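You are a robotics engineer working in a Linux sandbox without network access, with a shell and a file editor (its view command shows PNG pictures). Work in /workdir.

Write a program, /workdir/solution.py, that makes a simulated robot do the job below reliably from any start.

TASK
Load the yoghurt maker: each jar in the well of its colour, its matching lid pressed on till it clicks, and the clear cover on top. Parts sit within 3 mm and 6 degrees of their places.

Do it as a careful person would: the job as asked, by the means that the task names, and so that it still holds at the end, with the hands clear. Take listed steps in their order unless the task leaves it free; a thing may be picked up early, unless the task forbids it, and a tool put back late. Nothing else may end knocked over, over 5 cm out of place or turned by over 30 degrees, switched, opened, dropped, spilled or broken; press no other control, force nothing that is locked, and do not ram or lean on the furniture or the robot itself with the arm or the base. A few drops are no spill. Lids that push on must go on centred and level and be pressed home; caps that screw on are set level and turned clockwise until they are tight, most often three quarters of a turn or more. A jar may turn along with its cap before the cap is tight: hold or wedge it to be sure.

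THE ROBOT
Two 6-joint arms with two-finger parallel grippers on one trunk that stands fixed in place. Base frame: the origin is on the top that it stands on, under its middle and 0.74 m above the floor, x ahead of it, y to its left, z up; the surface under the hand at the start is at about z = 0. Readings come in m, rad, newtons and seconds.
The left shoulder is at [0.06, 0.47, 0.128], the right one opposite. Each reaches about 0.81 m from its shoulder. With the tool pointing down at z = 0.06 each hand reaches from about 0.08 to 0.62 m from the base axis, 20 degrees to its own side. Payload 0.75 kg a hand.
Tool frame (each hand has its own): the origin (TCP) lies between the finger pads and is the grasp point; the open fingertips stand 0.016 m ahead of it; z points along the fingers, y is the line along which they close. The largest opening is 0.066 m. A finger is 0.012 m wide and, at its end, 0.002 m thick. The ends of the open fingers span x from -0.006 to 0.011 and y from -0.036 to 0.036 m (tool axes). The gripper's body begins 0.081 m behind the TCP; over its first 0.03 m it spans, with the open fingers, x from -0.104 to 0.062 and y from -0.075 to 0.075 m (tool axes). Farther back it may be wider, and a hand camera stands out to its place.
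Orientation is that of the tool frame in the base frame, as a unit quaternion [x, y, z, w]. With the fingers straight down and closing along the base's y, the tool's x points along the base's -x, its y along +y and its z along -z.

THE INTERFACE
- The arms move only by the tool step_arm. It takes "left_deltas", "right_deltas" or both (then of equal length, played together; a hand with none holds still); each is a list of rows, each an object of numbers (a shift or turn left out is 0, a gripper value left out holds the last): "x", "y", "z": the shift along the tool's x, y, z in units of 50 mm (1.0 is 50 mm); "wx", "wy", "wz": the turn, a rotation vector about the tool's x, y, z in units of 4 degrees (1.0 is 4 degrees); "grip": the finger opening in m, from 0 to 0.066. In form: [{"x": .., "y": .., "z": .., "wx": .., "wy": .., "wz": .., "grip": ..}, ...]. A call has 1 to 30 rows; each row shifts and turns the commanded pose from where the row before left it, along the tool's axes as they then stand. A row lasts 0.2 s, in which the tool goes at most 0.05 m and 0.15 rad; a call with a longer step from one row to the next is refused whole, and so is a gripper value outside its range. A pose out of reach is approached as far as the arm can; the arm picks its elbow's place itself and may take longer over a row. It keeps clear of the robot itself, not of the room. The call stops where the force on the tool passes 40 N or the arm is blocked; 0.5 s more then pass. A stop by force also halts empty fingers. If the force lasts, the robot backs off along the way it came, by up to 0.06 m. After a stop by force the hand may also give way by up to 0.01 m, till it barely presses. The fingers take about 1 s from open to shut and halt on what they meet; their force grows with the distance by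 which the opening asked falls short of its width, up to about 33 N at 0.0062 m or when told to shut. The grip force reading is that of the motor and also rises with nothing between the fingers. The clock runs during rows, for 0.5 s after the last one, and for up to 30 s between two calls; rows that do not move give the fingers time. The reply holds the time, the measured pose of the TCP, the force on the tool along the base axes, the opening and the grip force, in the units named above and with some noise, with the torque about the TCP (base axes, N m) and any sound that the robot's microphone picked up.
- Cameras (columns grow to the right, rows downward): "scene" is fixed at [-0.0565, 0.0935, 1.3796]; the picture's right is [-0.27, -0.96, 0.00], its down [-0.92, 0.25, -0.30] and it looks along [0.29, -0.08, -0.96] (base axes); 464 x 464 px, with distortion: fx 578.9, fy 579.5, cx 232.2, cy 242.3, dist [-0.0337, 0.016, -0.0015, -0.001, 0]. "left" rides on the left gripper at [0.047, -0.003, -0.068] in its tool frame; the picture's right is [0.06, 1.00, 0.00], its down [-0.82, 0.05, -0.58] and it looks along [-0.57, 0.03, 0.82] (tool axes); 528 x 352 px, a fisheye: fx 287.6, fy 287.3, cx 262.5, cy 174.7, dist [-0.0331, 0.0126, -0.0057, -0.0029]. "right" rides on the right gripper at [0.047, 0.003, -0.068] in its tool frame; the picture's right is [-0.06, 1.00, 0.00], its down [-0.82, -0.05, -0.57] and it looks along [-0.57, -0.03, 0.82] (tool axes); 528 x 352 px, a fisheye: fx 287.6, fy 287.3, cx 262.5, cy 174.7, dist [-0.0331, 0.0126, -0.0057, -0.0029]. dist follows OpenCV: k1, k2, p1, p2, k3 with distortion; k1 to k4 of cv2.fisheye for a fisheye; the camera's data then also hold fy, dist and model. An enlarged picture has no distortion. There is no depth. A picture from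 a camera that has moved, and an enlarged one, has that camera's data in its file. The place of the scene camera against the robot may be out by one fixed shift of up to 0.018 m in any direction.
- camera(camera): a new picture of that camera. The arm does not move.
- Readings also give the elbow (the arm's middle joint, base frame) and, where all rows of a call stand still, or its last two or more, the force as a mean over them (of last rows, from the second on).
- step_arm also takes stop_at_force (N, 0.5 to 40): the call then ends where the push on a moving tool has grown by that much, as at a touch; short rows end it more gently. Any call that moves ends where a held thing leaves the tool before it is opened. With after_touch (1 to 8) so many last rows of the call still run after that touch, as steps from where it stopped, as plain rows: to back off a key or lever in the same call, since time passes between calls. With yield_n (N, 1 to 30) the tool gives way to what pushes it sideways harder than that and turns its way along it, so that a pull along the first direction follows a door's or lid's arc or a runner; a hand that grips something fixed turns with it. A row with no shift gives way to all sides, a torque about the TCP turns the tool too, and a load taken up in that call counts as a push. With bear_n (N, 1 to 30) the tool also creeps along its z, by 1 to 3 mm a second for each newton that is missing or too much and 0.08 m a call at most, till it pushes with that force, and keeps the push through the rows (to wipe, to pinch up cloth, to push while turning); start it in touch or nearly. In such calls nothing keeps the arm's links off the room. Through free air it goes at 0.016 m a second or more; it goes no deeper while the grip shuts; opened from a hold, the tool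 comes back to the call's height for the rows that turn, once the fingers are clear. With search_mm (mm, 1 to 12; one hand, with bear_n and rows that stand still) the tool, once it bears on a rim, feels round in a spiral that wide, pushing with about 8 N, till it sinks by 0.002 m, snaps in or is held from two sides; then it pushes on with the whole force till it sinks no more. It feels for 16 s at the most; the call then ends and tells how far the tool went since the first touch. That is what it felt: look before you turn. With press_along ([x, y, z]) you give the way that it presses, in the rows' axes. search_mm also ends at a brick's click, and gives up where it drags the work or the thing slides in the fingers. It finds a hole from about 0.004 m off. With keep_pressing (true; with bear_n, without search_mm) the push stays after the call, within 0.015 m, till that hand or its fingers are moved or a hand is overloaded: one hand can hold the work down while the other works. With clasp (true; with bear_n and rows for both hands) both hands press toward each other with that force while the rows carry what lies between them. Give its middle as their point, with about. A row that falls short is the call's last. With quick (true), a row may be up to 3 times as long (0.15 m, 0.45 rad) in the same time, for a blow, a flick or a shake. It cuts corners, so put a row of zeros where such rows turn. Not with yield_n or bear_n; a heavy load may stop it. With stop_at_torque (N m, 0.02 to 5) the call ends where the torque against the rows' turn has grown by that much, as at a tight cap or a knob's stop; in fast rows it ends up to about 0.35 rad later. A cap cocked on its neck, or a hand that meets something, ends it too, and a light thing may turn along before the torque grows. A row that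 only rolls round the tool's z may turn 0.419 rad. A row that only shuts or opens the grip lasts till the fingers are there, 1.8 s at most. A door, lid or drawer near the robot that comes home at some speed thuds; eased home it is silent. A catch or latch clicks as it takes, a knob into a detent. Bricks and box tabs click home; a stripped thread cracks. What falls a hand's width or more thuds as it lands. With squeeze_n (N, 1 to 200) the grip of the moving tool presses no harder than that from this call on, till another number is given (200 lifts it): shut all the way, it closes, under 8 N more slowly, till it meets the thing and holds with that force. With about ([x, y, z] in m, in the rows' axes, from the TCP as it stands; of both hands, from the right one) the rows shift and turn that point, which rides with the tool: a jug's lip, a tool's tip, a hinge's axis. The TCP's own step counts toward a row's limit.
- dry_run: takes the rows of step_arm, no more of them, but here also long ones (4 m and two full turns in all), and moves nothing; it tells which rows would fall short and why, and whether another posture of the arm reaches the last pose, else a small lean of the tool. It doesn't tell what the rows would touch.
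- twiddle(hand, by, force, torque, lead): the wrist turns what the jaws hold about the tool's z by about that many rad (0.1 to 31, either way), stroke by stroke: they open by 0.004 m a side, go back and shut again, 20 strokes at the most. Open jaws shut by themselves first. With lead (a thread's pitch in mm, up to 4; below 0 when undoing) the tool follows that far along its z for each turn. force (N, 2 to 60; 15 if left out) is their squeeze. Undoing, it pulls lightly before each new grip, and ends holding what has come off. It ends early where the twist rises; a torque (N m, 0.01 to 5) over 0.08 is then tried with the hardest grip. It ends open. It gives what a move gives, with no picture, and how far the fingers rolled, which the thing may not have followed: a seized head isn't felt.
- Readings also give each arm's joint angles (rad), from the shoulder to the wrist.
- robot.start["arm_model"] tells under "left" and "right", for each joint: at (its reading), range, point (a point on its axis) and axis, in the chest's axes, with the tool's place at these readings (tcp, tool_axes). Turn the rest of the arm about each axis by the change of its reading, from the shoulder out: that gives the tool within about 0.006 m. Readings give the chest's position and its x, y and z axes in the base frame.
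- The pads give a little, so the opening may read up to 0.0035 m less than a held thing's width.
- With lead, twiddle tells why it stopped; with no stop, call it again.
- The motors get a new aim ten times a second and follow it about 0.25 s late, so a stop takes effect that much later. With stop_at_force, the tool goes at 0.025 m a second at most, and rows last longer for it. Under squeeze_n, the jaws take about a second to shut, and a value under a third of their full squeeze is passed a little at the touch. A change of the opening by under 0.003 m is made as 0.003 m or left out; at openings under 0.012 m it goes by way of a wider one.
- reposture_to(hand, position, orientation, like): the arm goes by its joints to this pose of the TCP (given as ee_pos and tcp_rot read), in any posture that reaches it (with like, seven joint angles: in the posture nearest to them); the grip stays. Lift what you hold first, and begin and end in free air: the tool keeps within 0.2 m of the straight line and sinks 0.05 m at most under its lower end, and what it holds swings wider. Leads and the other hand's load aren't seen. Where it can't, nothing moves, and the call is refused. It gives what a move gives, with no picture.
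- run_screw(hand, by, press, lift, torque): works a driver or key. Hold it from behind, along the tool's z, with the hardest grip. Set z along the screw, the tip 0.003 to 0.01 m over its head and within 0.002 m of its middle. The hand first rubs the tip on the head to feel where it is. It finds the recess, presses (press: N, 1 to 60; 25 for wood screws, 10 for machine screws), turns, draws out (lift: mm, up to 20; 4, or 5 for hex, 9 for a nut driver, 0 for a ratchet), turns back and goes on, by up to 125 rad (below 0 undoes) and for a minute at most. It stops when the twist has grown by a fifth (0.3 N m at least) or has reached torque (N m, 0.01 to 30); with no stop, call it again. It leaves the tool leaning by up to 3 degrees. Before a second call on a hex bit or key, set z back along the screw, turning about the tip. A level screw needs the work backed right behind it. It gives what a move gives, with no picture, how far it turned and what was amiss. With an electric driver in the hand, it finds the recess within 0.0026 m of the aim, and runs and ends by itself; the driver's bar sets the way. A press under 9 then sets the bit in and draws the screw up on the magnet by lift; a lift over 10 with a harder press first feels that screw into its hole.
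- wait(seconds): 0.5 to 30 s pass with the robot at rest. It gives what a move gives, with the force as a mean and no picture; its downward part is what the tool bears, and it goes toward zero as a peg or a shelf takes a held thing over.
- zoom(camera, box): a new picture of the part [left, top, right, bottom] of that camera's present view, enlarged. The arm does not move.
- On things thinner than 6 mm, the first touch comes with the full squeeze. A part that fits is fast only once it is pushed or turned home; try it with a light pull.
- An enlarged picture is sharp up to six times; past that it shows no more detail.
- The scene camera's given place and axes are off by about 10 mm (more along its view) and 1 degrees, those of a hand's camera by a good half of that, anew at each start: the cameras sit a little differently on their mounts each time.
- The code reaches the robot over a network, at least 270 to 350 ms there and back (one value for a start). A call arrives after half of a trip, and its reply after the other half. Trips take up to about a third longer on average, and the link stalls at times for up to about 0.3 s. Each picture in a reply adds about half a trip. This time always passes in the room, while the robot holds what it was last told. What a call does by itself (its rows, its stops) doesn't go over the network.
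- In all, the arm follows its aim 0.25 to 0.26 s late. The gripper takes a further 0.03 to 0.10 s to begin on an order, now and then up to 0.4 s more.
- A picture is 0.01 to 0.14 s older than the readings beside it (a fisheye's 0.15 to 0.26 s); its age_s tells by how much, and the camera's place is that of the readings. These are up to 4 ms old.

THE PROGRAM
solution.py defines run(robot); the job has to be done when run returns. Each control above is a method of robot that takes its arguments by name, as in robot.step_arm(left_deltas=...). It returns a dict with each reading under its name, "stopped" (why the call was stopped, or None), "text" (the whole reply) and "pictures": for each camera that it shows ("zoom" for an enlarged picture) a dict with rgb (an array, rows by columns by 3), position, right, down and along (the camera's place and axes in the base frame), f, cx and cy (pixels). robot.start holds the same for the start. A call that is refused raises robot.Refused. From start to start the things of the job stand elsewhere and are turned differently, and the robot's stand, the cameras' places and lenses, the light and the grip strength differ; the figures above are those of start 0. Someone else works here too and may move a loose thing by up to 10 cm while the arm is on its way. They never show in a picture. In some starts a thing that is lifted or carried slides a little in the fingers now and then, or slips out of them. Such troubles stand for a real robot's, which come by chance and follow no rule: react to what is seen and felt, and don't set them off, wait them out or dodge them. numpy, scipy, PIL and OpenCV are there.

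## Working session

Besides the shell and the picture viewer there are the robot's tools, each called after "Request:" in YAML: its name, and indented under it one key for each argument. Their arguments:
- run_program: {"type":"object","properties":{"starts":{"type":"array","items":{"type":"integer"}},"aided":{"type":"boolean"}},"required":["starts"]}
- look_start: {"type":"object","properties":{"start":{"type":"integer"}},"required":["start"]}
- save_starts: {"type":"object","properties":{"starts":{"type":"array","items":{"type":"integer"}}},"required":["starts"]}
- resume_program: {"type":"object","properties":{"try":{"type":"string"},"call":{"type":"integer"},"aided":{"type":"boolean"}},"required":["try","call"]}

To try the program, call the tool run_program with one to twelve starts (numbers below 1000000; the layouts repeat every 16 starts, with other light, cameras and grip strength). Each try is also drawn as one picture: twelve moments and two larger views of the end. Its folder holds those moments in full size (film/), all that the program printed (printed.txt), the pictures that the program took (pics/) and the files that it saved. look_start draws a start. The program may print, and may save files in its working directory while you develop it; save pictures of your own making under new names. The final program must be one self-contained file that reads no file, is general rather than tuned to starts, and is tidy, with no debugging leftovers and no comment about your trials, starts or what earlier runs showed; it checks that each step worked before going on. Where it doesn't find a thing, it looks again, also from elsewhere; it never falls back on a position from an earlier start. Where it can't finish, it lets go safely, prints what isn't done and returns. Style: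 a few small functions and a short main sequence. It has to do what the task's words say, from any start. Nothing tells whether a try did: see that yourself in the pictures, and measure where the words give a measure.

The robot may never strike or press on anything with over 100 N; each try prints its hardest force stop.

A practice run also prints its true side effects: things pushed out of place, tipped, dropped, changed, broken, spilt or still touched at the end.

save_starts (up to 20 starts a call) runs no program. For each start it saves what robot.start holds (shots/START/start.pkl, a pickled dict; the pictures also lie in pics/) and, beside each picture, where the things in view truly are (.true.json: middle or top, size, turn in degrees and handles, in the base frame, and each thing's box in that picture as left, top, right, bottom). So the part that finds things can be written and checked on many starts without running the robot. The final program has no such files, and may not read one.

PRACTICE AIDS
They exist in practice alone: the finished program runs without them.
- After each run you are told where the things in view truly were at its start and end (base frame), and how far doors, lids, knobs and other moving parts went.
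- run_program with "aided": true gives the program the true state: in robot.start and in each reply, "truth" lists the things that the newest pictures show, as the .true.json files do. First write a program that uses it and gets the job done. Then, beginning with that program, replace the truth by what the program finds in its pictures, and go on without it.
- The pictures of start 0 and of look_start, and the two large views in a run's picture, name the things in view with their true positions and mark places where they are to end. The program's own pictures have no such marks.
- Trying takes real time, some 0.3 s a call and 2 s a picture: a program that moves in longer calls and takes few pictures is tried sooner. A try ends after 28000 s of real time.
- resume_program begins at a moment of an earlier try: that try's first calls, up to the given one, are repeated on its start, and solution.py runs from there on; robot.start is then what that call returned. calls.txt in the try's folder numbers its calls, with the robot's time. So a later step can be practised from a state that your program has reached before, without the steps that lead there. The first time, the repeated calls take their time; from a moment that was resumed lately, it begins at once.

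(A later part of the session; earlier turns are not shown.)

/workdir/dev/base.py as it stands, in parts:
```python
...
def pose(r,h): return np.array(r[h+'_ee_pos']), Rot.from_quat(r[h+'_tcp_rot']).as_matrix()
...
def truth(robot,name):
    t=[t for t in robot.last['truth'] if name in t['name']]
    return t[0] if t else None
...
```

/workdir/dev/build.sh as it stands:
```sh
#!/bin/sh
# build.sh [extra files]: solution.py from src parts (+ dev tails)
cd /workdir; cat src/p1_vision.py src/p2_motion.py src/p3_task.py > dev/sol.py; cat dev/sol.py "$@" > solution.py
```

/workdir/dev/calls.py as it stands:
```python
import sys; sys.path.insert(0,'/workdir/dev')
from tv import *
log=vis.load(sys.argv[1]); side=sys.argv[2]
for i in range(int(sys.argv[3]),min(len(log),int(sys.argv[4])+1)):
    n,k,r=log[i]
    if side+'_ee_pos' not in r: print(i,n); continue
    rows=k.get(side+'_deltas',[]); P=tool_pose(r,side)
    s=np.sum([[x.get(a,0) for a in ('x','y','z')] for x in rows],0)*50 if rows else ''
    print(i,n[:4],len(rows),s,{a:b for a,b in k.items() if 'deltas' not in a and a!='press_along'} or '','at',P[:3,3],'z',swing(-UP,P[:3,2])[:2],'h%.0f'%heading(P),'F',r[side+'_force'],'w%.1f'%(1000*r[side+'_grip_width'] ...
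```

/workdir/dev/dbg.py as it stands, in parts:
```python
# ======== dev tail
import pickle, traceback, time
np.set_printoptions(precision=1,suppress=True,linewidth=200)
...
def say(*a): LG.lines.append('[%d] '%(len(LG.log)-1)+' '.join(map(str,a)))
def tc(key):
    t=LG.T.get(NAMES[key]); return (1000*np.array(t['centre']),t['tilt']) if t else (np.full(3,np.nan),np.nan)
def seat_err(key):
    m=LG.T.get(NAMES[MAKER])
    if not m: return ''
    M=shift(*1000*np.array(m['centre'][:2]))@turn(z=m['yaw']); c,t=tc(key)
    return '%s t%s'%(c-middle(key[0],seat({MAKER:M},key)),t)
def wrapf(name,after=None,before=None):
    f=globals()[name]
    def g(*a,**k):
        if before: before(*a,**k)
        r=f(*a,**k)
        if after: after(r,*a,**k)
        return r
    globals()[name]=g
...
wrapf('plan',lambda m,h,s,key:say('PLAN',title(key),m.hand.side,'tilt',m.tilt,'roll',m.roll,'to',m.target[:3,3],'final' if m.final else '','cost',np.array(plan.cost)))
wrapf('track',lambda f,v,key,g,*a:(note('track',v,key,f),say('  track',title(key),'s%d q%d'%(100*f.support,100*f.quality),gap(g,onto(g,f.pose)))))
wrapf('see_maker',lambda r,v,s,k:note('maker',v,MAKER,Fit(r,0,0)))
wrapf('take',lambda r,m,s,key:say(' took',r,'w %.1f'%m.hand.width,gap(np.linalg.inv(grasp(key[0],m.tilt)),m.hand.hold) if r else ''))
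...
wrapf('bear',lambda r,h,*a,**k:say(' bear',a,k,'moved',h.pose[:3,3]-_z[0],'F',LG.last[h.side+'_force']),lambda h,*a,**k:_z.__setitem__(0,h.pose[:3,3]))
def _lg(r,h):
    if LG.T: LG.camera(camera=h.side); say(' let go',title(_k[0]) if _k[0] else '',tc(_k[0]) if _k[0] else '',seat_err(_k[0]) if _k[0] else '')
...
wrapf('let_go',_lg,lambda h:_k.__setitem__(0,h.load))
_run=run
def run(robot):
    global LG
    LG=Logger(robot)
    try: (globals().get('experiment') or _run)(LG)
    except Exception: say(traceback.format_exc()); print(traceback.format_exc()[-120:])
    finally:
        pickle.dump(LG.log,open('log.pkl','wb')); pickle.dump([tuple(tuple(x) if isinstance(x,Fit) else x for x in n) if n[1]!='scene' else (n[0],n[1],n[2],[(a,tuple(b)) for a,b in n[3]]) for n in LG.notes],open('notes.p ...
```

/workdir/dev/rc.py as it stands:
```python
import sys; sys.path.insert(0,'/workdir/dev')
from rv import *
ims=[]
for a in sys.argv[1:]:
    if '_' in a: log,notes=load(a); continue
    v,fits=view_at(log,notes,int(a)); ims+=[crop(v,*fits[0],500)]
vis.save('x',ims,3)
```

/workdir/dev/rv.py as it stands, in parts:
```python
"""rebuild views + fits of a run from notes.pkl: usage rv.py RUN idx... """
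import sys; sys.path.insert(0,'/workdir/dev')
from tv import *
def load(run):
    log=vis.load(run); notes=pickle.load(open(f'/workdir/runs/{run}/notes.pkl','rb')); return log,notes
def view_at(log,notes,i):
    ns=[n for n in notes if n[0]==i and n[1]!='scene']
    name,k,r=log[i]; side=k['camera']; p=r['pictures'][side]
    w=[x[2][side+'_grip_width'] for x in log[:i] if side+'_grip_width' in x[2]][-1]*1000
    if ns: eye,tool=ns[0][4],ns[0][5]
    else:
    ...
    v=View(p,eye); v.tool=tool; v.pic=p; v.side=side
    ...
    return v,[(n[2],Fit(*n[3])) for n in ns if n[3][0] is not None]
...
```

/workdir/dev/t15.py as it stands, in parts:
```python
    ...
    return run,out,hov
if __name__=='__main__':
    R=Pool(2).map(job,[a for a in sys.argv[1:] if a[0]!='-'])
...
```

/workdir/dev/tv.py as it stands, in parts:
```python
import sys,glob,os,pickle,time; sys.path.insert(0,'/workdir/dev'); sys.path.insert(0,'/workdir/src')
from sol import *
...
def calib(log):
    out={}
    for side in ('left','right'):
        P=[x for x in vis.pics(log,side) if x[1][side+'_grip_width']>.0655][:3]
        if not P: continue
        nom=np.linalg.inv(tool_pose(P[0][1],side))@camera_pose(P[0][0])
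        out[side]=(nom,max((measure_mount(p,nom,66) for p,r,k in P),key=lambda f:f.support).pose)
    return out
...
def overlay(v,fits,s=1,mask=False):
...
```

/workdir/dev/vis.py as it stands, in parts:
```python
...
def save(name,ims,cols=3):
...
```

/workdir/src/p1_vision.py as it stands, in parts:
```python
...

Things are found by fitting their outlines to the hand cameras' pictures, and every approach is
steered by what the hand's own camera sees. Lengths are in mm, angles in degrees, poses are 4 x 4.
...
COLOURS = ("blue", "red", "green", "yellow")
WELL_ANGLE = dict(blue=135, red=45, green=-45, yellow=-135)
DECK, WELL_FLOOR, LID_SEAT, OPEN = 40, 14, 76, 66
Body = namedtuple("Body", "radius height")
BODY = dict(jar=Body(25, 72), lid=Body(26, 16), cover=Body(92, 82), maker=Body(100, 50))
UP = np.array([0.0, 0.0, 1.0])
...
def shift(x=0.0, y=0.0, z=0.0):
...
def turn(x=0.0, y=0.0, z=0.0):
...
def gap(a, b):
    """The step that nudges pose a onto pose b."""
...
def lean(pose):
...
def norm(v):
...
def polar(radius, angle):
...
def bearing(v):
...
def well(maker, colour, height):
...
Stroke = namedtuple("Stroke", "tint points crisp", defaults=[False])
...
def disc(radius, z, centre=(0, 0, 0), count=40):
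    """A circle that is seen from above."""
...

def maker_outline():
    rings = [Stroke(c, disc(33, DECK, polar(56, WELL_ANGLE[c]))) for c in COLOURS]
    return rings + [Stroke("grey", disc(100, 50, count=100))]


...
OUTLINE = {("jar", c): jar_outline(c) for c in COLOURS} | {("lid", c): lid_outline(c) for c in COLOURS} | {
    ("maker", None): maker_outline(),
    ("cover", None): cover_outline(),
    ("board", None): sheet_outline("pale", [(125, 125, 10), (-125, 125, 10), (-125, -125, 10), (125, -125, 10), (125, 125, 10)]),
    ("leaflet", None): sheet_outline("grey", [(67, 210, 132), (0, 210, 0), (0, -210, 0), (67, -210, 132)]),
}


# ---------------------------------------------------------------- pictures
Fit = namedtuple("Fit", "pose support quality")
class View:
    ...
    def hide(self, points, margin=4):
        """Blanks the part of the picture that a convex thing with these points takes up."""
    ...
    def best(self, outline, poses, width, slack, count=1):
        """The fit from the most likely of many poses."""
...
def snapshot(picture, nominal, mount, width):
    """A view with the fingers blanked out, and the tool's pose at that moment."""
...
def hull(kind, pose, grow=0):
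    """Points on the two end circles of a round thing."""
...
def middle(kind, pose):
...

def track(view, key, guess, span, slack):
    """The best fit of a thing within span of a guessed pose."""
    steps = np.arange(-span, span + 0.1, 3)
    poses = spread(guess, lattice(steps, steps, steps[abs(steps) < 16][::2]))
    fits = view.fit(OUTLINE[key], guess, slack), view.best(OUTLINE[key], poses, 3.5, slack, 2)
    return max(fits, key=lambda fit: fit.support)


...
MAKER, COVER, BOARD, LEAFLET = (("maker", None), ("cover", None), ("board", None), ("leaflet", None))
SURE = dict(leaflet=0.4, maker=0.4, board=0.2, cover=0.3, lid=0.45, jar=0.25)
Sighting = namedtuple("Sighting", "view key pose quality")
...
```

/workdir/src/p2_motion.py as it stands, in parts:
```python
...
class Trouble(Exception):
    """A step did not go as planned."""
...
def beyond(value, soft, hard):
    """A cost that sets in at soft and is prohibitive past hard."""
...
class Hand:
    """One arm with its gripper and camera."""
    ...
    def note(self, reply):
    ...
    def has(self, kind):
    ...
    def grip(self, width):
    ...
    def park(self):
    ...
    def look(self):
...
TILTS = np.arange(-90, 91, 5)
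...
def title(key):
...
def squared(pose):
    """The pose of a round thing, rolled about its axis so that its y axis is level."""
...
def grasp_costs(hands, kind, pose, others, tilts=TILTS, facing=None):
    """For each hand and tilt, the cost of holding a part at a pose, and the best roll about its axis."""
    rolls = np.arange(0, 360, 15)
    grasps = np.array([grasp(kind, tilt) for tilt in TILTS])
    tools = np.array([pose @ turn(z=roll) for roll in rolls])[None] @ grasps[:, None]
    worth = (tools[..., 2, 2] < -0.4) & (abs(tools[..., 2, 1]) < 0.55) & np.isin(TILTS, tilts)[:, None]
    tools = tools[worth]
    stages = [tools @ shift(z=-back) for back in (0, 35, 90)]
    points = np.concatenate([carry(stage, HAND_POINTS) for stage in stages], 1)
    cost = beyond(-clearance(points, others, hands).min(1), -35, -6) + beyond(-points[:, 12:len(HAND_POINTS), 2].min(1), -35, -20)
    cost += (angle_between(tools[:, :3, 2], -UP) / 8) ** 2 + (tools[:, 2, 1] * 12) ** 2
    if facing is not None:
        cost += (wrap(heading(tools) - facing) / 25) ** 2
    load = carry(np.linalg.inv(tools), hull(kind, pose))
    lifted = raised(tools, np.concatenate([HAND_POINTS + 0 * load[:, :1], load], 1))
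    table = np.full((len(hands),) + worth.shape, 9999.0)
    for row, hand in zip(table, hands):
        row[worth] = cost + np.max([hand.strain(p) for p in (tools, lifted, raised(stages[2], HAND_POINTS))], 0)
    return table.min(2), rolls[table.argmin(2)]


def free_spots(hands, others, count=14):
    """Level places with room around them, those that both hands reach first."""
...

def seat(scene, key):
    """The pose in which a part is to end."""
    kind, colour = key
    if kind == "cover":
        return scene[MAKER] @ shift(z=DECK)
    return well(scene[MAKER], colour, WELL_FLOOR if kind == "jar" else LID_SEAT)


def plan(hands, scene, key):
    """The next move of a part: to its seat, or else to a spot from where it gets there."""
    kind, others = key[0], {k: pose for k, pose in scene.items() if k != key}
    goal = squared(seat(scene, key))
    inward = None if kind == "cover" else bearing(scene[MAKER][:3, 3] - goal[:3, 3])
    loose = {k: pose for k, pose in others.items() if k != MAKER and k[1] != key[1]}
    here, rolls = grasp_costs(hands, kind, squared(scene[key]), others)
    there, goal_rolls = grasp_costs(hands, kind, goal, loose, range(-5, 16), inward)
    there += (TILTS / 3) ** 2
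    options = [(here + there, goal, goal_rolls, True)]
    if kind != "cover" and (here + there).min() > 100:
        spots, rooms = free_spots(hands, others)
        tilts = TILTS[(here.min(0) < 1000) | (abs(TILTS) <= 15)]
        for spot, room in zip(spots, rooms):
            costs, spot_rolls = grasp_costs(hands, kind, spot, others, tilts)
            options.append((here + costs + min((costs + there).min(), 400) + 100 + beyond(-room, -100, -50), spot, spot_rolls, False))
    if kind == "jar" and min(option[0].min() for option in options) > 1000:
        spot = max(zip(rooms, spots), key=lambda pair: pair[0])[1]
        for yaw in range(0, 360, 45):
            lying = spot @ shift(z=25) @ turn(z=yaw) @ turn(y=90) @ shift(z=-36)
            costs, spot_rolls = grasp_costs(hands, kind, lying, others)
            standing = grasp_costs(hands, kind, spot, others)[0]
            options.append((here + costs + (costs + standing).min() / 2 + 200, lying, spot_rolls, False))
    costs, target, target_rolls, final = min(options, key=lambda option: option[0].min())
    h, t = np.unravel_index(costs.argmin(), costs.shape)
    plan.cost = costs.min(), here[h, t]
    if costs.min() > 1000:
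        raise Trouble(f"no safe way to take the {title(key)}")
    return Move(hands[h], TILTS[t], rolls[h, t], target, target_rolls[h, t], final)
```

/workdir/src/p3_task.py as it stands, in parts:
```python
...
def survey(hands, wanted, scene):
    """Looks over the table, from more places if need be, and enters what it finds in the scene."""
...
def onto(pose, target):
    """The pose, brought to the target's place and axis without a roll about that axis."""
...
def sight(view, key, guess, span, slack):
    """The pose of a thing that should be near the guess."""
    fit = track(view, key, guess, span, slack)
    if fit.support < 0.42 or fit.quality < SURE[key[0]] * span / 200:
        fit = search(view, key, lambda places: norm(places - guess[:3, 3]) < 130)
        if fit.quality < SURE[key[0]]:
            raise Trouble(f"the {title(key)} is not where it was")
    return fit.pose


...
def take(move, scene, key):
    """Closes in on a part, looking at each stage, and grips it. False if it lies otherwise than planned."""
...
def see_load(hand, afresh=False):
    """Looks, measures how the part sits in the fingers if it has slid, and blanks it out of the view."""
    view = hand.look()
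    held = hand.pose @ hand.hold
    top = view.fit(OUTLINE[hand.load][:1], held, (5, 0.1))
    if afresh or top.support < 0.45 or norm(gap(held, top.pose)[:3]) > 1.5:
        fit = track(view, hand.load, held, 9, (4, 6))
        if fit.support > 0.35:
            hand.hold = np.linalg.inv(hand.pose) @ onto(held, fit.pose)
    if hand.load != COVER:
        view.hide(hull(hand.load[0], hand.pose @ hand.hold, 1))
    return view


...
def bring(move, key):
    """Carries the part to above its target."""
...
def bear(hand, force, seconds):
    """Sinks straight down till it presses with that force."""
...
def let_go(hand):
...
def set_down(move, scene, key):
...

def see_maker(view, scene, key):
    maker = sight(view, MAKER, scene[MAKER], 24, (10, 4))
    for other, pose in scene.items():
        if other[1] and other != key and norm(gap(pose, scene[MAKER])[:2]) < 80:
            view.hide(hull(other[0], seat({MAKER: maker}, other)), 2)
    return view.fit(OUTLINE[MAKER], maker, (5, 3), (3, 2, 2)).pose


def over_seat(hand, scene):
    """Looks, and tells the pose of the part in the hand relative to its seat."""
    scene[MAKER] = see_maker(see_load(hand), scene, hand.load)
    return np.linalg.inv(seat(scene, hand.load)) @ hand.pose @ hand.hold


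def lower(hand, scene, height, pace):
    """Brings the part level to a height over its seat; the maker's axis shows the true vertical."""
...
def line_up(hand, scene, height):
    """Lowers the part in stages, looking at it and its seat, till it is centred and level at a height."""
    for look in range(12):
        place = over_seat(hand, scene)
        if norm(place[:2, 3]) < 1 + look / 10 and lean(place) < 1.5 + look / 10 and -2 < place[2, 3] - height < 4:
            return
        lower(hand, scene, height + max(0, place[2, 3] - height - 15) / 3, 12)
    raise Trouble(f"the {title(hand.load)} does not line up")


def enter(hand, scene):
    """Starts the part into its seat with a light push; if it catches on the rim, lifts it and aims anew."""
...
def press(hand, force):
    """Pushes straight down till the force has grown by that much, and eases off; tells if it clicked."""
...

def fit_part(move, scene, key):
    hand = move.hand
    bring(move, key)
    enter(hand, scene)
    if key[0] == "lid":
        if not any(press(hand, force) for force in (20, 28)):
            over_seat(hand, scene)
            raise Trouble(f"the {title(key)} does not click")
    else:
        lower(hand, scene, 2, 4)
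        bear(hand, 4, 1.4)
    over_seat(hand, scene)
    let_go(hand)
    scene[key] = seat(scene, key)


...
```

```bash
cd /workdir; grep -v track runs/012_start6/trace.txt | cut -c1-130 | sed -n '2,14p;38,62p'; grep -A22 "PLAN cover" runs/012_start6/trace.txt | grep "^\[" | cut -c1-130; grep -A22 "PLAN green jar" runs/012_start21/trace.txt | grep "^\[" | cut -c1-130;  grep "^\[" runs/012_start2/trace.txt | tail -3
```

```text
[20] PLAN blue jar left tilt 0 roll 30 to [329.2  60.2  16.9] final cost [0.7 0.7]
[30]  took True w 48.6 [-2.4  0.6 -0.9 -0.5 -0.4  0.5]
[33]    off [ 10.    5.8 102.9] t3.2 true [ 10.4   5.4 102. ] t3 Fz -6.6
[35]    off [ 0.6  1.9 44.3] t0.9 true [ 1.4  1.4 45. ] t1 Fz -0.9
[37]    off [ 1.1 -0.8 36. ] t0.5 true [ 0.4 -0.6 37. ] t0 Fz 1.9
[39]    off [ 0.5 -1.3 30.8] t0.9 true [ 0.4 -1.6 31. ] t1 Fz 0.8
[41]    off [-1.   0.2 32.4] t0.2 true [-0.6  0.4 33. ] t0 Fz -4.0
[43]    off [ 1.4 -0.1 17.9] t0.3 true [ 1.4 -0.6 18. ] t0 Fz 2.5
[43]  entered
[45]  bear (4, 1.4) {} moved [ 0.5 -0.6 -3. ] F [-0.5, 0.9, 2.3]
[46]    off [ 1.2 -0.4 -0.9] t0.5 true [ 0.4 -0.6  0. ] t0 Fz 2.3
[50]  let go blue jar (array([326.,  60.,  50.]), 0) [ 0.4 -0.6  0. ] t0
[50] PLAN red jar left tilt 10 roll 15 to [324.2 -24.4  17.9] final cost [56.7  1.6]
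[113]  let go green jar (array([247., -19.,  50.]), 0) [ 0.6 -0.4  0. ] t0
[113] PLAN yellow jar left tilt 5 roll 0 to [239.8  54.7  14.3] final cost [24.1  0.4]
[125]  took True w 49.3 [ 0.4 -0.5 -0.8  0.7  0.3 -0.3]
[128]    off [-1.5  1.7 99.2] t1.1 true [ -0.4   2.4 101. ] t1 Fz -6.2
[130]    off [ 2.2  1.  48.1] t0.7 true [ 3.6  1.4 49. ] t0 Fz 3.3
[132]    off [ 0.8 -0.7 30.6] t0.1 true [ 1.6 -0.6 31. ] t1 Fz 1.8
[134]    off [-0.3  0.7 17.5] t0.5 true [ 0.6  0.4 18. ] t1 Fz 1.4
[134]  entered
[136]  bear (4, 1.4) {} moved [ 0.2 -0.2 -3.2] F [-0.6, 2.6, 0.3]
[137]    off [ 0.7 -0.5 -0.7] t0.5 true [ 0.6 -0.6  0. ] t1 Fz 0.3
[141]  let go yellow jar (array([247.,  60.,  50.]), 0) [ 0.6 -0.6  0. ] t0
[141] PLAN blue lid left tilt 5 roll 270 to [322.1  58.2  77.1] final cost [13.   3.6]
[152]  took True w 50.8 [0.9 0.2 0.5 0.4 0.1 0.4]
[156]    off [-0.9  2.3 33.6] t1.8 true [-1.6  1.4 35. ] t3 Fz 1.9
[158]    off [-0.4  0.5 15.9] t0.1 true [-0.6 -0.6 17. ] t1 Fz 5.4
[160]    off [ 0.1 -0.1  3.1] t0.2 true [-0.6 -0.6  4. ] t1 Fz 4.1
[160]  entered
[161]    ! step_arm stopped in row 6 (left hand): the force on the tool changed by as much as was asked; the commanded pose now li
[161]  press 20 True F [-2.7, 3.3, -1.3] [ 0.4 -0.6  0. ] t1
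[162]    off [ 0.7 -0.2 -1. ] t0.5 true [ 0.4 -0.6  0. ] t1 Fz -1.3
[166]  let go blue lid (array([326.,  59.,  84.]), 0) [ 0.4 -1.6  0. ] t0
[166] PLAN red lid left tilt 10 roll 45 to [324.2 -23.5  79.9] final cost [65.6  1.6]
[180]  took True w 51.1 [ 2.6  0.2  1.1 -0.1  0.4  0.4]
[184]    off [ 3.   1.2 34.3] t0.8 true [ 2.4 -0.4 34. ] t1 Fz 2.3
[186]    off [ 1.   0.4 15. ] t0.6 true [ 0.4 -0.4 15. ] t1 Fz 3.4
[247] PLAN cover right tilt 10 roll 0 to [282.5  15.8  43.3] final cost [55.2  1.6]
[250]   track cover s93 q72 [-11.2  -2.5  -4.7   2.   -3.4  -0. ]
[252]   track cover s90 q66 [-1.6 -1.4  1.4 -0.  -0.1 -0. ]
[254]   track cover s83 q57 [-1.3 -1.3  0.6 -0.3 -0.  -0. ]
[256]   track cover s83 q51 [-0.3  0.2  0.6 -0.1  0.1 -0. ]
[258]   track cover s90 q54 [-1.1  1.7  0.9  1.   0.4  0.1]
[260]   track cover s88 q45 [ 1.7 -0.6 -1.  -1.4 -0.1 -0.1]
[260]  took True w 26.9 [ 0.4 -1.5  1.8  0.8  0.5  0.1]
[264]   track maker s45 q2 [ 5.1 21.6 -3.2  3.  -1.7 -0. ]
[264] Traceback (most recent call last):
[166] PLAN green jar left tilt -10 roll 225 to [135.  30.   0.]  cost [119.4   1.6]
[169]   track green jar s59 q3 [-2.2  4.1  2.1  1.6  1.1 -0. ]
[169] Traceback (most recent call last):
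[387]  took True w 27.1 [-1.  -2.   0.9  1.3 -0.5 -0.2]
[390]   track maker s39 q2 [-3.6  4.2  0.8 -0.1  0.5  0. ]
[390] Traceback (most recent call last):
```

```bash
cd /workdir && cat > dev/rv.py <<'E'
"""rebuild views + fits of a run from notes.pkl: usage rv.py RUN idx... [RUN idx...]"""
import sys; sys.path.insert(0,'/workdir/dev')
from tv import *
def load(run):
    log=vis.load(run); notes=pickle.load(open(f'/workdir/runs/{run}/notes.pkl','rb')); return log,notes
def view_at(log,notes,i):
    ns=[n for n in notes if n[0]==i and n[1]!='scene']
    name,k,r=log[i]; side=k['camera']; p=r['pictures'][side]
    w=[x[2][side+'_grip_width'] for x in log[:i] if side+'_grip_width' in x[2]][-1]*1000
    sc=[n for n in notes if n[1]=='scene']; sc=([n for n in sc if n[0]<=i] or sc)[-1]; nom,m=sc[3][side=='right']
    v=snapshot(p,nom,m[0],w); v.pic=p; v.side=side; v.width=w
    v.truth={t['name']:t for x in log[:i+1] for t in x[2].get('truth',[])}
    return v,[(n[2],Fit(*n[3])) for n in ns if n[3][0] is not None]
if __name__=='__main__':
    ims=[]; s=1.45 if len([a for a in sys.argv[1:] if '_' not in a])<=4 else 1
    for a in sys.argv[1:]:
        if '_' in a: log,notes=load(a); continue
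        v,fits=view_at(log,notes,int(a)); im=overlay(v,list(dict(fits).items()),s); cv2.putText(im,a,(3,14),0,.5,(255,255,255),1); ims.append(im)
    vis.save('rv',ims,2 if s>1 else 3)
E
python dev/rv.py 012_start6 260 264 012_start2 390 012_start21 169
```

```text
(no output)
```

View /workdir/pics/rv.png

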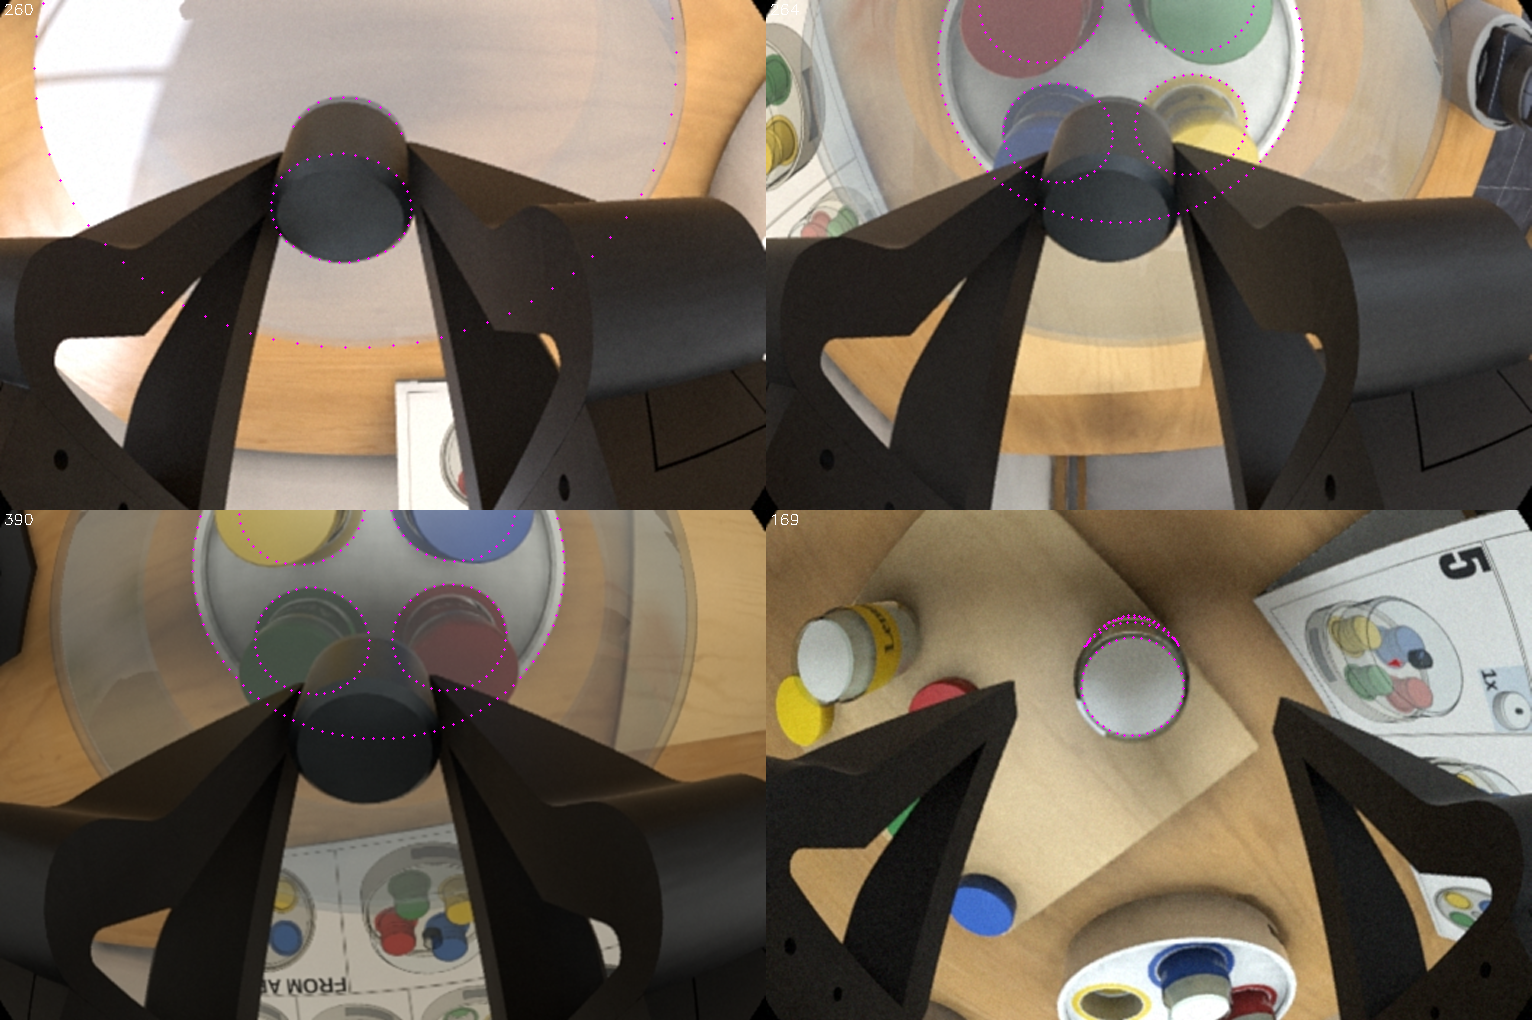

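```bash
cd /workdir && python - <<'E'
s=open('src/p1_vision.py').read()
s=s.replace('''def maker_outline():
    rings = [Stroke(c, disc(33, DECK, polar(56, WELL_ANGLE[c]))) for c in COLOURS]
    return rings + [Stroke("grey", disc(100, 50, count=100))]
''','''def maker_outline(radius, z):
    """The rim, and a coloured circle at each well: the ring on the deck, or the lid's top."""
    circles = [Stroke(c, disc(radius, z, polar(56, WELL_ANGLE[c]))) for c in COLOURS]
    return circles + [Stroke("grey", disc(100, 50, count=100))]
''')
s=s.replace('''    ("maker", None): maker_outline(),
''','''    ("maker", None): maker_outline(33, DECK),
''')
s=s.replace('''(67, -210, 132)]),
}
''','''(67, -210, 132)]),
}
LOADED_MAKER = maker_outline(25.5, LID_SEAT + 16)
''')
s=s.replace('''def track(view, key, guess, span, slack):
    """The best fit of a thing within span of a guessed pose."""''','''def track(view, outline, guess, span, slack):
    """The best fit of an outline within span of a guessed pose."""''')
s=s.replace("fits = view.fit(OUTLINE[key], guess, slack), view.best(OUTLINE[key], poses, 3.5, slack, 2)","fits = view.fit(outline, guess, slack), view.best(outline, poses, 3.5, slack, 2)")
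open('src/p1_vision.py','w').write(s)

s=open('src/p2_motion.py').read()
s=s.replace('''    if facing is not None:
''','''    cost += (25 * np.exp(-((TILTS + 20) / 11) ** 2)[:, None] + 0 * worth)[worth]
    if facing is not None:
''')
s+='''

def plan_aside(hands, scene, move):
    """A move that takes the part in the hand to the best free spot."""
    key, t = move.hand.load, list(TILTS).index(move.tilt)
    others = {k: pose for k, pose in scene.items() if k != key}
    options = []
    for spot, room in zip(*free_spots(hands, others)):
        costs, rolls = grasp_costs(hands, key[0], spot, others, [move.tilt])
        h = hands.index(move.hand)
        options.append((costs[h, t] + beyond(-room, -100, -50), move._replace(target=spot, target_roll=rolls[h, t])))
    return min(options, key=lambda option: option[0])[1]
'''
open('src/p2_motion.py','w').write(s)

s=open('src/p3_task.py').read()
s=s.replace('''    fit = track(view, key, guess, span, slack)
    if fit.support < 0.42 or fit.quality < SURE[key[0]] * span / 200:''','''    fit = track(view, OUTLINE[key], guess, span, slack)
    if fit.support < 0.45 or key[0] != "jar" and fit.quality < 0.1:''')
s=s.replace("track(view, hand.load, held","track(view, OUTLINE[hand.load], held")
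s=s.replace('''    if hand.load != COVER:
        view.hide(hull(hand.load[0], hand.pose @ hand.hold, 1))
    return view
''','''    hide_part(view, hand.load[0], hand.pose @ hand.hold)
    return view


def hide_part(view, kind, pose):
    view.hide(hull("knob", pose @ shift(z=57), 1) if kind == "cover" else hull(kind, pose, 1))
''')
a=s.index("def see_maker("); b=s.index("def over_seat(")
s=s[:a]+'''def see_maker(view, scene, key):
    """Measures where the maker stands while a part is brought to it."""
    if key == COVER:
        fit = track(view, LOADED_MAKER, scene[MAKER], 30, (10, 4))
        if fit.support < 0.45:
            raise Trouble("the maker is not where it was")
        return fit.pose
    maker = sight(view, MAKER, scene[MAKER], 24, (10, 4))
    for other in PARTS[:PARTS.index(key)]:
        hide_part(view, other[0], seat(maker, other))
    return view.fit(OUTLINE[MAKER], maker, (5, 3), (3, 2, 2)).pose


'''+s[b:]
s=s.replace("seat(scene, hand.load)","seat(scene[MAKER], hand.load)")
s=s.replace('''        lower(hand, scene, height + max(0, place[2, 3] - height - 15) / 3, 12)
''','''        above = max(0, place[2, 3] - height)
        lower(hand, scene, height + (above if norm(place[:2, 3]) > 8 else max(0, above - 15) / 3), 12)
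''')
a=s.index("def fit_part(")
s=s[:a]+'''def is_home(place):
    return norm(place[:2, 3]) < 3.5 and abs(place[2, 3]) < 3 and lean(place) < 5


def seat_part(hand, scene):
    """Puts the part in the hand into its seat; a lid is pressed till it clicks."""
    enter(hand, scene)
    if hand.load[0] != "lid":
        lower(hand, scene, 2, 4)
        bear(hand, 4, 1.4)
    elif not any(press(hand, force) for force in (20, 28)) and not is_home(over_seat(hand, scene)):
        raise Trouble(f"the {title(hand.load)} does not click")


def is_seated(hand, scene, key):
    """Looks whether a part that was let go sits in its place."""
    view = hand.look()
    fit = track(view, OUTLINE[key], seat(scene[MAKER], key), 12, (5, 2))
    hide_part(view, key[0], fit.pose)
    scene[MAKER], scene[key] = see_maker(view, scene, key), fit.pose
    if fit.support < 0.35:
        raise Trouble(f"the {title(key)} does not show in its seat")
    return is_home(np.linalg.inv(seat(scene[MAKER], key)) @ fit.pose)


# ---------------------------------------------------------------- the job

def install(hands, scene, key):
    """Gets a part into its seat, by way of free spots where it has to be stood up or handed over."""
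    for _ in range(8):
        move = plan(hands, scene, key)
        hands[1 - hands.index(move.hand)].park()
        try:
            if not take(move, scene, key):
                continue
            if not move.final:
                set_down(move, scene, key)
                continue
            bring(move, key)
            seat_part(move.hand, scene)
        except (Trouble, move.hand.robot.Refused):
            give_up_move(hands, scene, move)
            raise
        let_go(move.hand)
        if is_seated(move.hand, scene, key):
            return
    raise Trouble(f"the {title(key)} does not get into its seat")


def give_up_move(hands, scene, move):
    """Leaves the hand open and clear, with what it still holds set down on a free spot."""
    hand = move.hand
    if hand.load and hand.has(hand.load[0]):
        set_down(plan_aside(hands, scene, move), scene, hand.load)
    else:
        hand.load = None
        hand.grip(OPEN)
        hand.move(hand.pose @ shift(z=-50))


def run(robot):
    hands, scene = [Hand(robot, side) for side in ("left", "right")], {}
    todo = list(PARTS)
    for _ in range(4):
        try:
            survey(hands, todo + [MAKER, BOARD, LEAFLET], scene)
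            while todo:
                install(hands, scene, todo[0])
                todo.pop(0)
            break
        except (Trouble, robot.Refused) as trouble:
            print("Starting afresh:", trouble)
    for hand in hands:
        hand.park()
    print("Not done: " + ", ".join(map(title, todo)) if todo else "The yoghurt maker is loaded.")
'''
open('src/p3_task.py','w').write(s)

s=open('src/p2_motion.py').read()
s=s.replace('''def seat(scene, key):''','''def seat(maker, key):''').replace("return scene[MAKER] @ shift(z=DECK)","return maker @ shift(z=DECK)").replace("return well(scene[MAKER], colour,","return well(maker, colour,").replace("squared(seat(scene, key))","squared(seat(scene[MAKER], key))")
s=s.replace('''    kind, others = key[0], {k: pose for k, pose in scene.items() if k != key}
''','''    if key not in scene or MAKER not in scene:
        raise Trouble(f"the {title(key if MAKER in scene else MAKER)} is nowhere to be seen")
    kind, others = key[0], {k: pose for k, pose in scene.items() if k != key}
''')
open('src/p2_motion.py','w').write(s)
s=open('src/p1_vision.py').read()
s=s.replace("cover=Body(92, 82), maker=Body(100, 50))","cover=Body(92, 82), knob=Body(14, 25), maker=Body(100, 50))")
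s=s.replace("SURE = dict(","PARTS = [(kind, colour) for kind in (\"jar\", \"lid\") for colour in COLOURS] + [COVER]\nSURE = dict(")
open('src/p1_vision.py','w').write(s)

s=open('dev/dbg.py').read()
s=s.replace("seat({MAKER:M},key)","seat(M,key)")
a=s.index("wrapf('track'"); b=s.index("wrapf('see_maker'")
s=s[:a]+'''def okey(o): return [k for k in OUTLINE if OUTLINE[k] is o or k==MAKER and o is LOADED_MAKER][0]
wrapf('track',lambda f,v,o,g,*a:(note('track',v,okey(o),f),say('  track',title(okey(o)),'s%d q%d'%(100*f.support,100*f.quality),gap(g,onto(g,f.pose)))))
'''+s[b:]
a=s.index("def _lg("); b=s.index("_run=run")
s=s[:a]+'''wrapf('is_seated',lambda r,h,s,k:say(' SEATED',r,title(k),turn(z=bearing(s[MAKER][:3,0]))[:3,:3]@(np.linalg.inv(seat(s[MAKER],k))@s[k])[:3,3],'t%.1f'%lean(np.linalg.inv(s[MAKER])@s[k]),'true',seat_err(k)))
wrapf('set_down',lambda r,m,s,k:say(' set down',middle(k[0],s[k]),tc(k)))
wrapf('give_up_move',None,lambda *a:say(' TROUBLE',sys.exc_info()[1]))
_print=print
def print(*a): _print(*a); say('PRINT',*a)
'''+s[b:]
s=s.replace("import pickle,","import sys, pickle,").replace("print(traceback.format_exc()[-120:])","_print(traceback.format_exc()[-120:])")
open('dev/dbg.py','w').write(s)
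E
dev/build.sh dev/dbg.py; cat > dev/t17.py <<'E'
import sys; sys.path.insert(0,'/workdir/dev')
from rv import *
ims=[]
for run,i in (('012_start6',264),('012_start2',390)):
    log,notes=load(run); v,f=view_at(log,notes,i); c=[n for n in notes if n[1]=='track' and n[2]==COVER][-1]; hold=np.linalg.inv(c[5])@c[3][0]
    hide_part(v,'cover',v.tool@hold); M=[n for n in notes if n[1]=='maker'][-1][3][0]
    f=track(v,LOADED_MAKER,M,30,(10,4)); print(f.support,f.quality,gap(M,f.pose)); OUTLINE['x']=LOADED_MAKER; ims.append(overlay(v,[('x',f),(COVER,Fit(v.tool@hold,0,0))],1.45,True))
    print(np.linalg.inv(f.pose)@v.tool@hold, v.truth['clear cover'])
vis.save('x',ims,2)
E
python dev/t17.py
```

```text
0.7222222222222222 0.19116008660100803 [ 5.2 21.5 -3.7  3.  -2.5 -4.7]
[[ -1.    0.   -0.1  19.8]
 [ -0.   -1.    0.    0.3]
 [ -0.1   0.    1.  114.9]
 [  0.    0.    0.    1. ]] {'name': 'clear cover', 'centre': [0.286, 0.003, 0.159], 'size': [0.184, 0.184, 0.082], 'yaw': -12.0, 'tilt': 7, 'foot_top_z': [0.105, 0.214]}
0.7281553398058253 0.265135260131879 [-3.6  4.2  0.8  1.  -0.2  0. ]
[[  1.   -0.   -0.    6.3]
 [  0.    1.    0.   -3.1]
 [  0.   -0.    1.  117.1]
 [  0.    0.    0.    1. ]] {'name': 'clear cover', 'centre': [0.19, -0.115, 0.162], 'size': [0.184, 0.184, 0.082], 'yaw': 156.0, 'tilt': 0, 'foot_top_z': [0.12, 0.204]}
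```

View /workdir/pics/x.png

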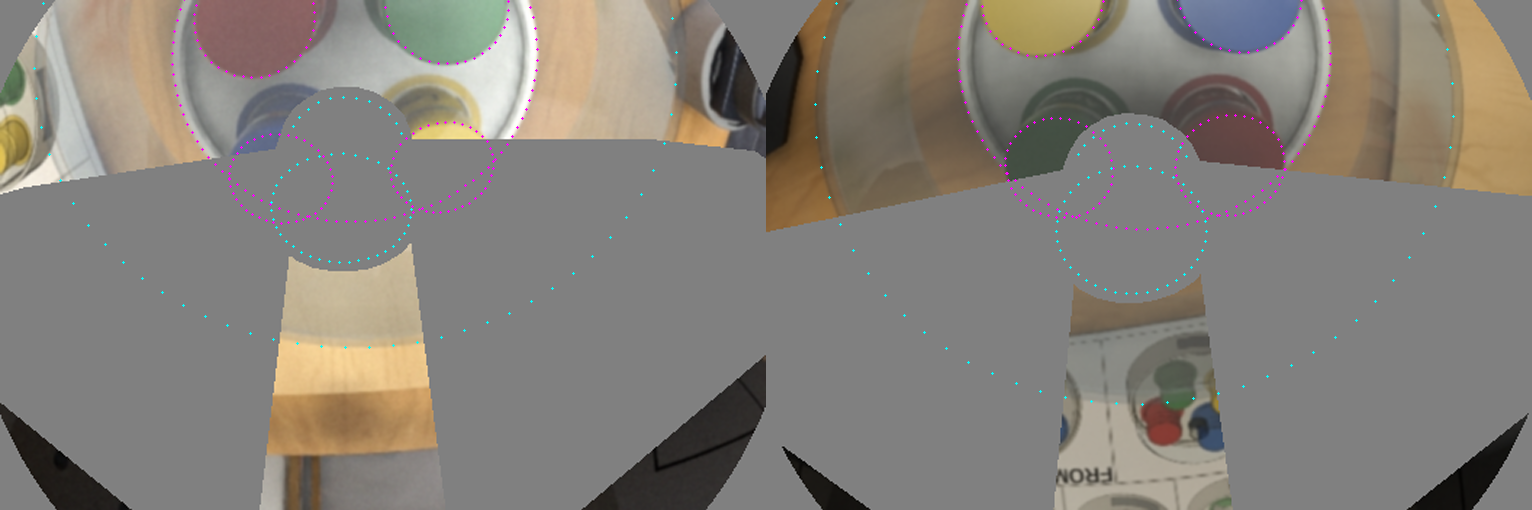

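```bash
cd /workdir && python - <<'E'
s=open('src/p2_motion.py').read()
s=s.replace('''    loose = {k: pose for k, pose in others.items() if k != MAKER and k[1] != key[1]}
''','''    below = [MAKER] + [part for part in PARTS if key[1] in (None, part[1])]
    loose = {k: pose for k, pose in others.items() if k not in below}
''')
open('src/p2_motion.py','w').write(s)
E
dev/build.sh dev/dbg.py
```

```text
(no output)
```

Request:
run_program:
  starts: [6,21,1,7]
  aided: true

```text
start 6: the program ran to its end; ended at 545 s after 360 calls; force stops 1, the hardest at 44 N; side effects: yog green is still touched; yog green lid is still touched; picture: runs/013_start6/film.png
truly, at the start (base frame, m): yoghurt maker middle [0.286, 0.021, 0.025], turned -90.0 degrees; cherry yoghurt jar middle [0.468, 0.27, 0.046], turned 130.0 degrees; blueberry yoghurt jar middle [0.411, 0.382, 0.046], turned 87.0 degrees; lemon yoghurt jar middle [0.344, 0.367, 0.046], turned -90.0 degrees; apple yoghurt jar middle [0.369, 0.29, 0.046], turned 75.0 degrees; clear cover middle [0.254, -0.258, 0.041], turned -102.0 degrees; red jar lid middle [0.357, 0.212, 0.018], turned 107.0 degrees; blue jar lid middle [0.247, 0.178, 0.018], turned -101.0 degrees; yellow jar lid middle [0.261, 0.367, 0.018], turned 90.0 degrees; green jar lid middle [0.24, 0.284, 0.018], turned -46.0 degrees; yoghurt board middle [0.344, 0.284, 0.005], turned -90.0 degrees; light switch rocker middle [0.735, 0.5, 0.353], turned to -7.0 degrees (shut -7.0, open 7.0)
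truly, at the end (base frame, m): yoghurt maker middle [0.286, 0.021, 0.025], turned -90.0 degrees; cherry yoghurt jar middle [0.326, -0.02, 0.05], turned 51.0 degrees; blueberry yoghurt jar middle [0.325, 0.061, 0.05], turned -79.0 degrees; lemon yoghurt jar middle [0.248, 0.06, 0.05], turned -133.0 degrees; apple yoghurt jar middle [0.276, -0.413, 0.206], turned 56.0 degrees; clear cover middle [0.254, -0.258, 0.041], turned -102.0 degrees; red jar lid middle [0.326, -0.02, 0.084], turned 45.0 degrees; blue jar lid middle [0.325, 0.061, 0.084], turned -166.0 degrees; yellow jar lid middle [0.261, 0.367, 0.018], turned 90.0 degrees; green jar lid middle [0.272, -0.413, 0.24], turned 165.0 degrees; yoghurt board middle [0.344, 0.284, 0.005], turned -90.0 degrees
truly, parts that move: light switch rocker turns from -7 (shut) to 7 (open) degrees: -7 at the start, -7 to -7 on the way, -7 at the end
Starting afresh: the right arm met something
Starting afresh: the green lid is nowhere to be seen
Starting afresh: the green lid left the hand
Starting afresh: the green lid left the hand
Not done: green lid, yellow lid, cover

start 21: the program ran to its end; ended at 849 s after 540 calls; force stops 0; side effects: none; picture: runs/013_start21/film.png
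truly, at the start (base frame, m): yoghurt maker middle [0.292, -0.085, 0.025], turned -93.0 degrees; cherry yoghurt jar middle [0.503, 0.055, 0.04], turned 71.0 degrees; blueberry yoghurt jar middle [0.433, 0.299, 0.046], turned -144.0 degrees; lemon yoghurt jar middle [0.345, 0.258, 0.046], turned -90.0 degrees; apple yoghurt jar middle [0.443, 0.143, 0.046], turned -96.0 degrees; clear cover middle [0.348, -0.413, 0.041], turned 41.0 degrees; red jar lid middle [0.341, 0.192, 0.018], turned 88.0 degrees; blue jar lid middle [0.243, 0.087, 0.018], turned 31.0 degrees; yellow jar lid middle [0.259, 0.286, 0.018], turned -10.0 degrees; green jar lid middle [0.269, 0.167, 0.018], turned -103.0 degrees; yoghurt board middle [0.345, 0.175, 0.005], turned -90.0 degrees; yoghurt leaflet middle [0.616, -0.085, 0.133], turned -90.0 degrees
truly, at the end (base frame, m): yoghurt maker middle [0.292, -0.085, 0.025], turned -93.0 degrees; cherry yoghurt jar middle [0.33, -0.126, 0.05], turned 50.0 degrees; blueberry yoghurt jar middle [0.333, -0.047, 0.05], turned -113.0 degrees; lemon yoghurt jar middle [0.254, -0.043, 0.05], turned -75.0 degrees; apple yoghurt jar middle [0.25, -0.124, 0.05], turned 60.0 degrees; clear cover middle [0.292, -0.085, 0.083], turned 9.0 degrees; red jar lid middle [0.33, -0.126, 0.084], turned 125.0 degrees; blue jar lid middle [0.333, -0.047, 0.084], turned 79.0 degrees; yellow jar lid middle [0.254, -0.043, 0.084], turned -59.0 degrees; green jar lid middle [0.25, -0.124, 0.084], turned -158.0 degrees; yoghurt board middle [0.345, 0.175, 0.005], turned -90.0 degrees
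truly, parts that move: light switch rocker turns from -7 (shut) to 7 (open) degrees: -7 at the start, -7 to -7 on the way, -7 at the end
Starting afresh: the maker is not where it was
Starting afresh: the maker is not where it was
Starting afresh: the maker is nowhere to be seen
Starting afresh: the maker is nowhere to be seen
Not done: cover

start 1: the program ran to its end; ended at 556 s after 316 calls; force stops 0; side effects: none; picture: runs/013_start1/film.png
truly, at the start (base frame, m): yoghurt maker middle [0.366, -0.123, 0.025], turned 1.0 degrees; cherry yoghurt jar middle [0.475, 0.024, 0.036], turned -168.0 degrees; blueberry yoghurt jar middle [0.428, 0.258, 0.046], turned -90.0 degrees; lemon yoghurt jar middle [0.355, 0.274, 0.046], turned -77.0 degrees; apple yoghurt jar middle [0.462, 0.187, 0.046], turned -167.0 degrees; clear cover middle [0.27, -0.405, 0.041], turned -157.0 degrees; red jar lid middle [0.355, 0.103, 0.018], turned -57.0 degrees; blue jar lid middle [0.224, 0.124, 0.018], turned 8.0 degrees; yellow jar lid middle [0.206, 0.268, 0.015], turned 20.0 degrees; green jar lid middle [0.3, 0.186, 0.018], turned -86.0 degrees; yoghurt board middle [0.345, 0.175, 0.005], turned -90.0 degrees; yoghurt leaflet middle [0.615, -0.085, 0.133], turned -90.0 degrees
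truly, at the end (base frame, m): yoghurt maker middle [0.366, -0.123, 0.025], turned 1.0 degrees; cherry yoghurt jar middle [0.405, -0.083, 0.05], turned -76.0 degrees; blueberry yoghurt jar middle [0.326, -0.085, 0.05], turned 66.0 degrees; lemon yoghurt jar middle [0.355, 0.274, 0.046], turned -77.0 degrees; apple yoghurt jar middle [0.406, -0.161, 0.05], turned -11.0 degrees; clear cover middle [0.27, -0.405, 0.041], turned -157.0 degrees; red jar lid middle [0.355, 0.103, 0.018], turned -57.0 degrees; blue jar lid middle [0.224, 0.124, 0.018], turned 9.0 degrees; yellow jar lid middle [0.206, 0.268, 0.015], turned 20.0 degrees; green jar lid middle [0.3, 0.186, 0.018], turned -86.0 degrees; yoghurt board middle [0.345, 0.175, 0.005], turned -90.0 degrees
truly, parts that move: light switch rocker turns from -7 (shut) to 7 (open) degrees: -7 at the start, -7 to -7 on the way, -7 at the end
Starting afresh: the green jar does not show in its seat
Starting afresh: the green jar is nowhere to be seen
Starting afresh: the green jar is nowhere to be seen
Starting afresh: the green jar is nowhere to be seen
Not done: green jar, yellow jar, blue lid, red lid, green lid, yellow lid, cover

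start 7: the program ran to its end; ended at 837 s after 531 calls; force stops 0; side effects: none; picture: runs/013_start7/film.png
truly, at the start (base frame, m): yoghurt maker middle [0.315, 0.016, 0.025], turned -93.0 degrees; cherry yoghurt jar middle [0.444, 0.172, 0.046], turned 155.0 degrees; blueberry yoghurt jar middle [0.42, 0.458, 0.025], turned -175.0 degrees; lemon yoghurt jar middle [0.35, 0.337, 0.046], turned 11.0 degrees; apple yoghurt jar middle [0.458, 0.274, 0.046], turned -5.0 degrees; clear cover middle [0.239, -0.255, 0.041], turned 19.0 degrees; red jar lid middle [0.345, 0.192, 0.018], turned 90.0 degrees; blue jar lid middle [0.26, 0.212, 0.018], turned 153.0 degrees; yellow jar lid middle [0.253, 0.412, 0.015], turned 29.0 degrees; green jar lid middle [0.221, 0.317, 0.018], turned -54.0 degrees; yoghurt board middle [0.345, 0.275, 0.005], turned -90.0 degrees; light switch rocker middle [0.735, 0.5, 0.353], turned to -7.0 degrees (shut -7.0, open 7.0)
truly, at the end (base frame, m): yoghurt maker middle [0.316, 0.015, 0.025], turned -93.0 degrees; cherry yoghurt jar middle [0.354, -0.025, 0.05], turned 33.0 degrees; blueberry yoghurt jar middle [0.356, 0.054, 0.05], turned -87.0 degrees; lemon yoghurt jar middle [0.279, 0.056, 0.05], turned -33.0 degrees; apple yoghurt jar middle [0.274, -0.023, 0.05], turned -25.0 degrees; clear cover middle [0.315, 0.014, 0.083], turned 97.0 degrees; red jar lid middle [0.354, -0.025, 0.084], turned 60.0 degrees; blue jar lid middle [0.356, 0.054, 0.084], turned 43.0 degrees; yellow jar lid middle [0.279, 0.056, 0.084], turned -116.0 degrees; green jar lid middle [0.274, -0.023, 0.084], turned -123.0 degrees; yoghurt board middle [0.345, 0.275, 0.005], turned -90.0 degrees
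truly, parts that move: light switch rocker turns from -7 (shut) to 7 (open) degrees: -7 at the start, -7 to -7 on the way, -7 at the end
Starting afresh: the maker is not where it was
Starting afresh: the maker is not where it was
Starting afresh: no safe way to take the cover
Starting afresh: the maker is nowhere to be seen
Not done: cover
```

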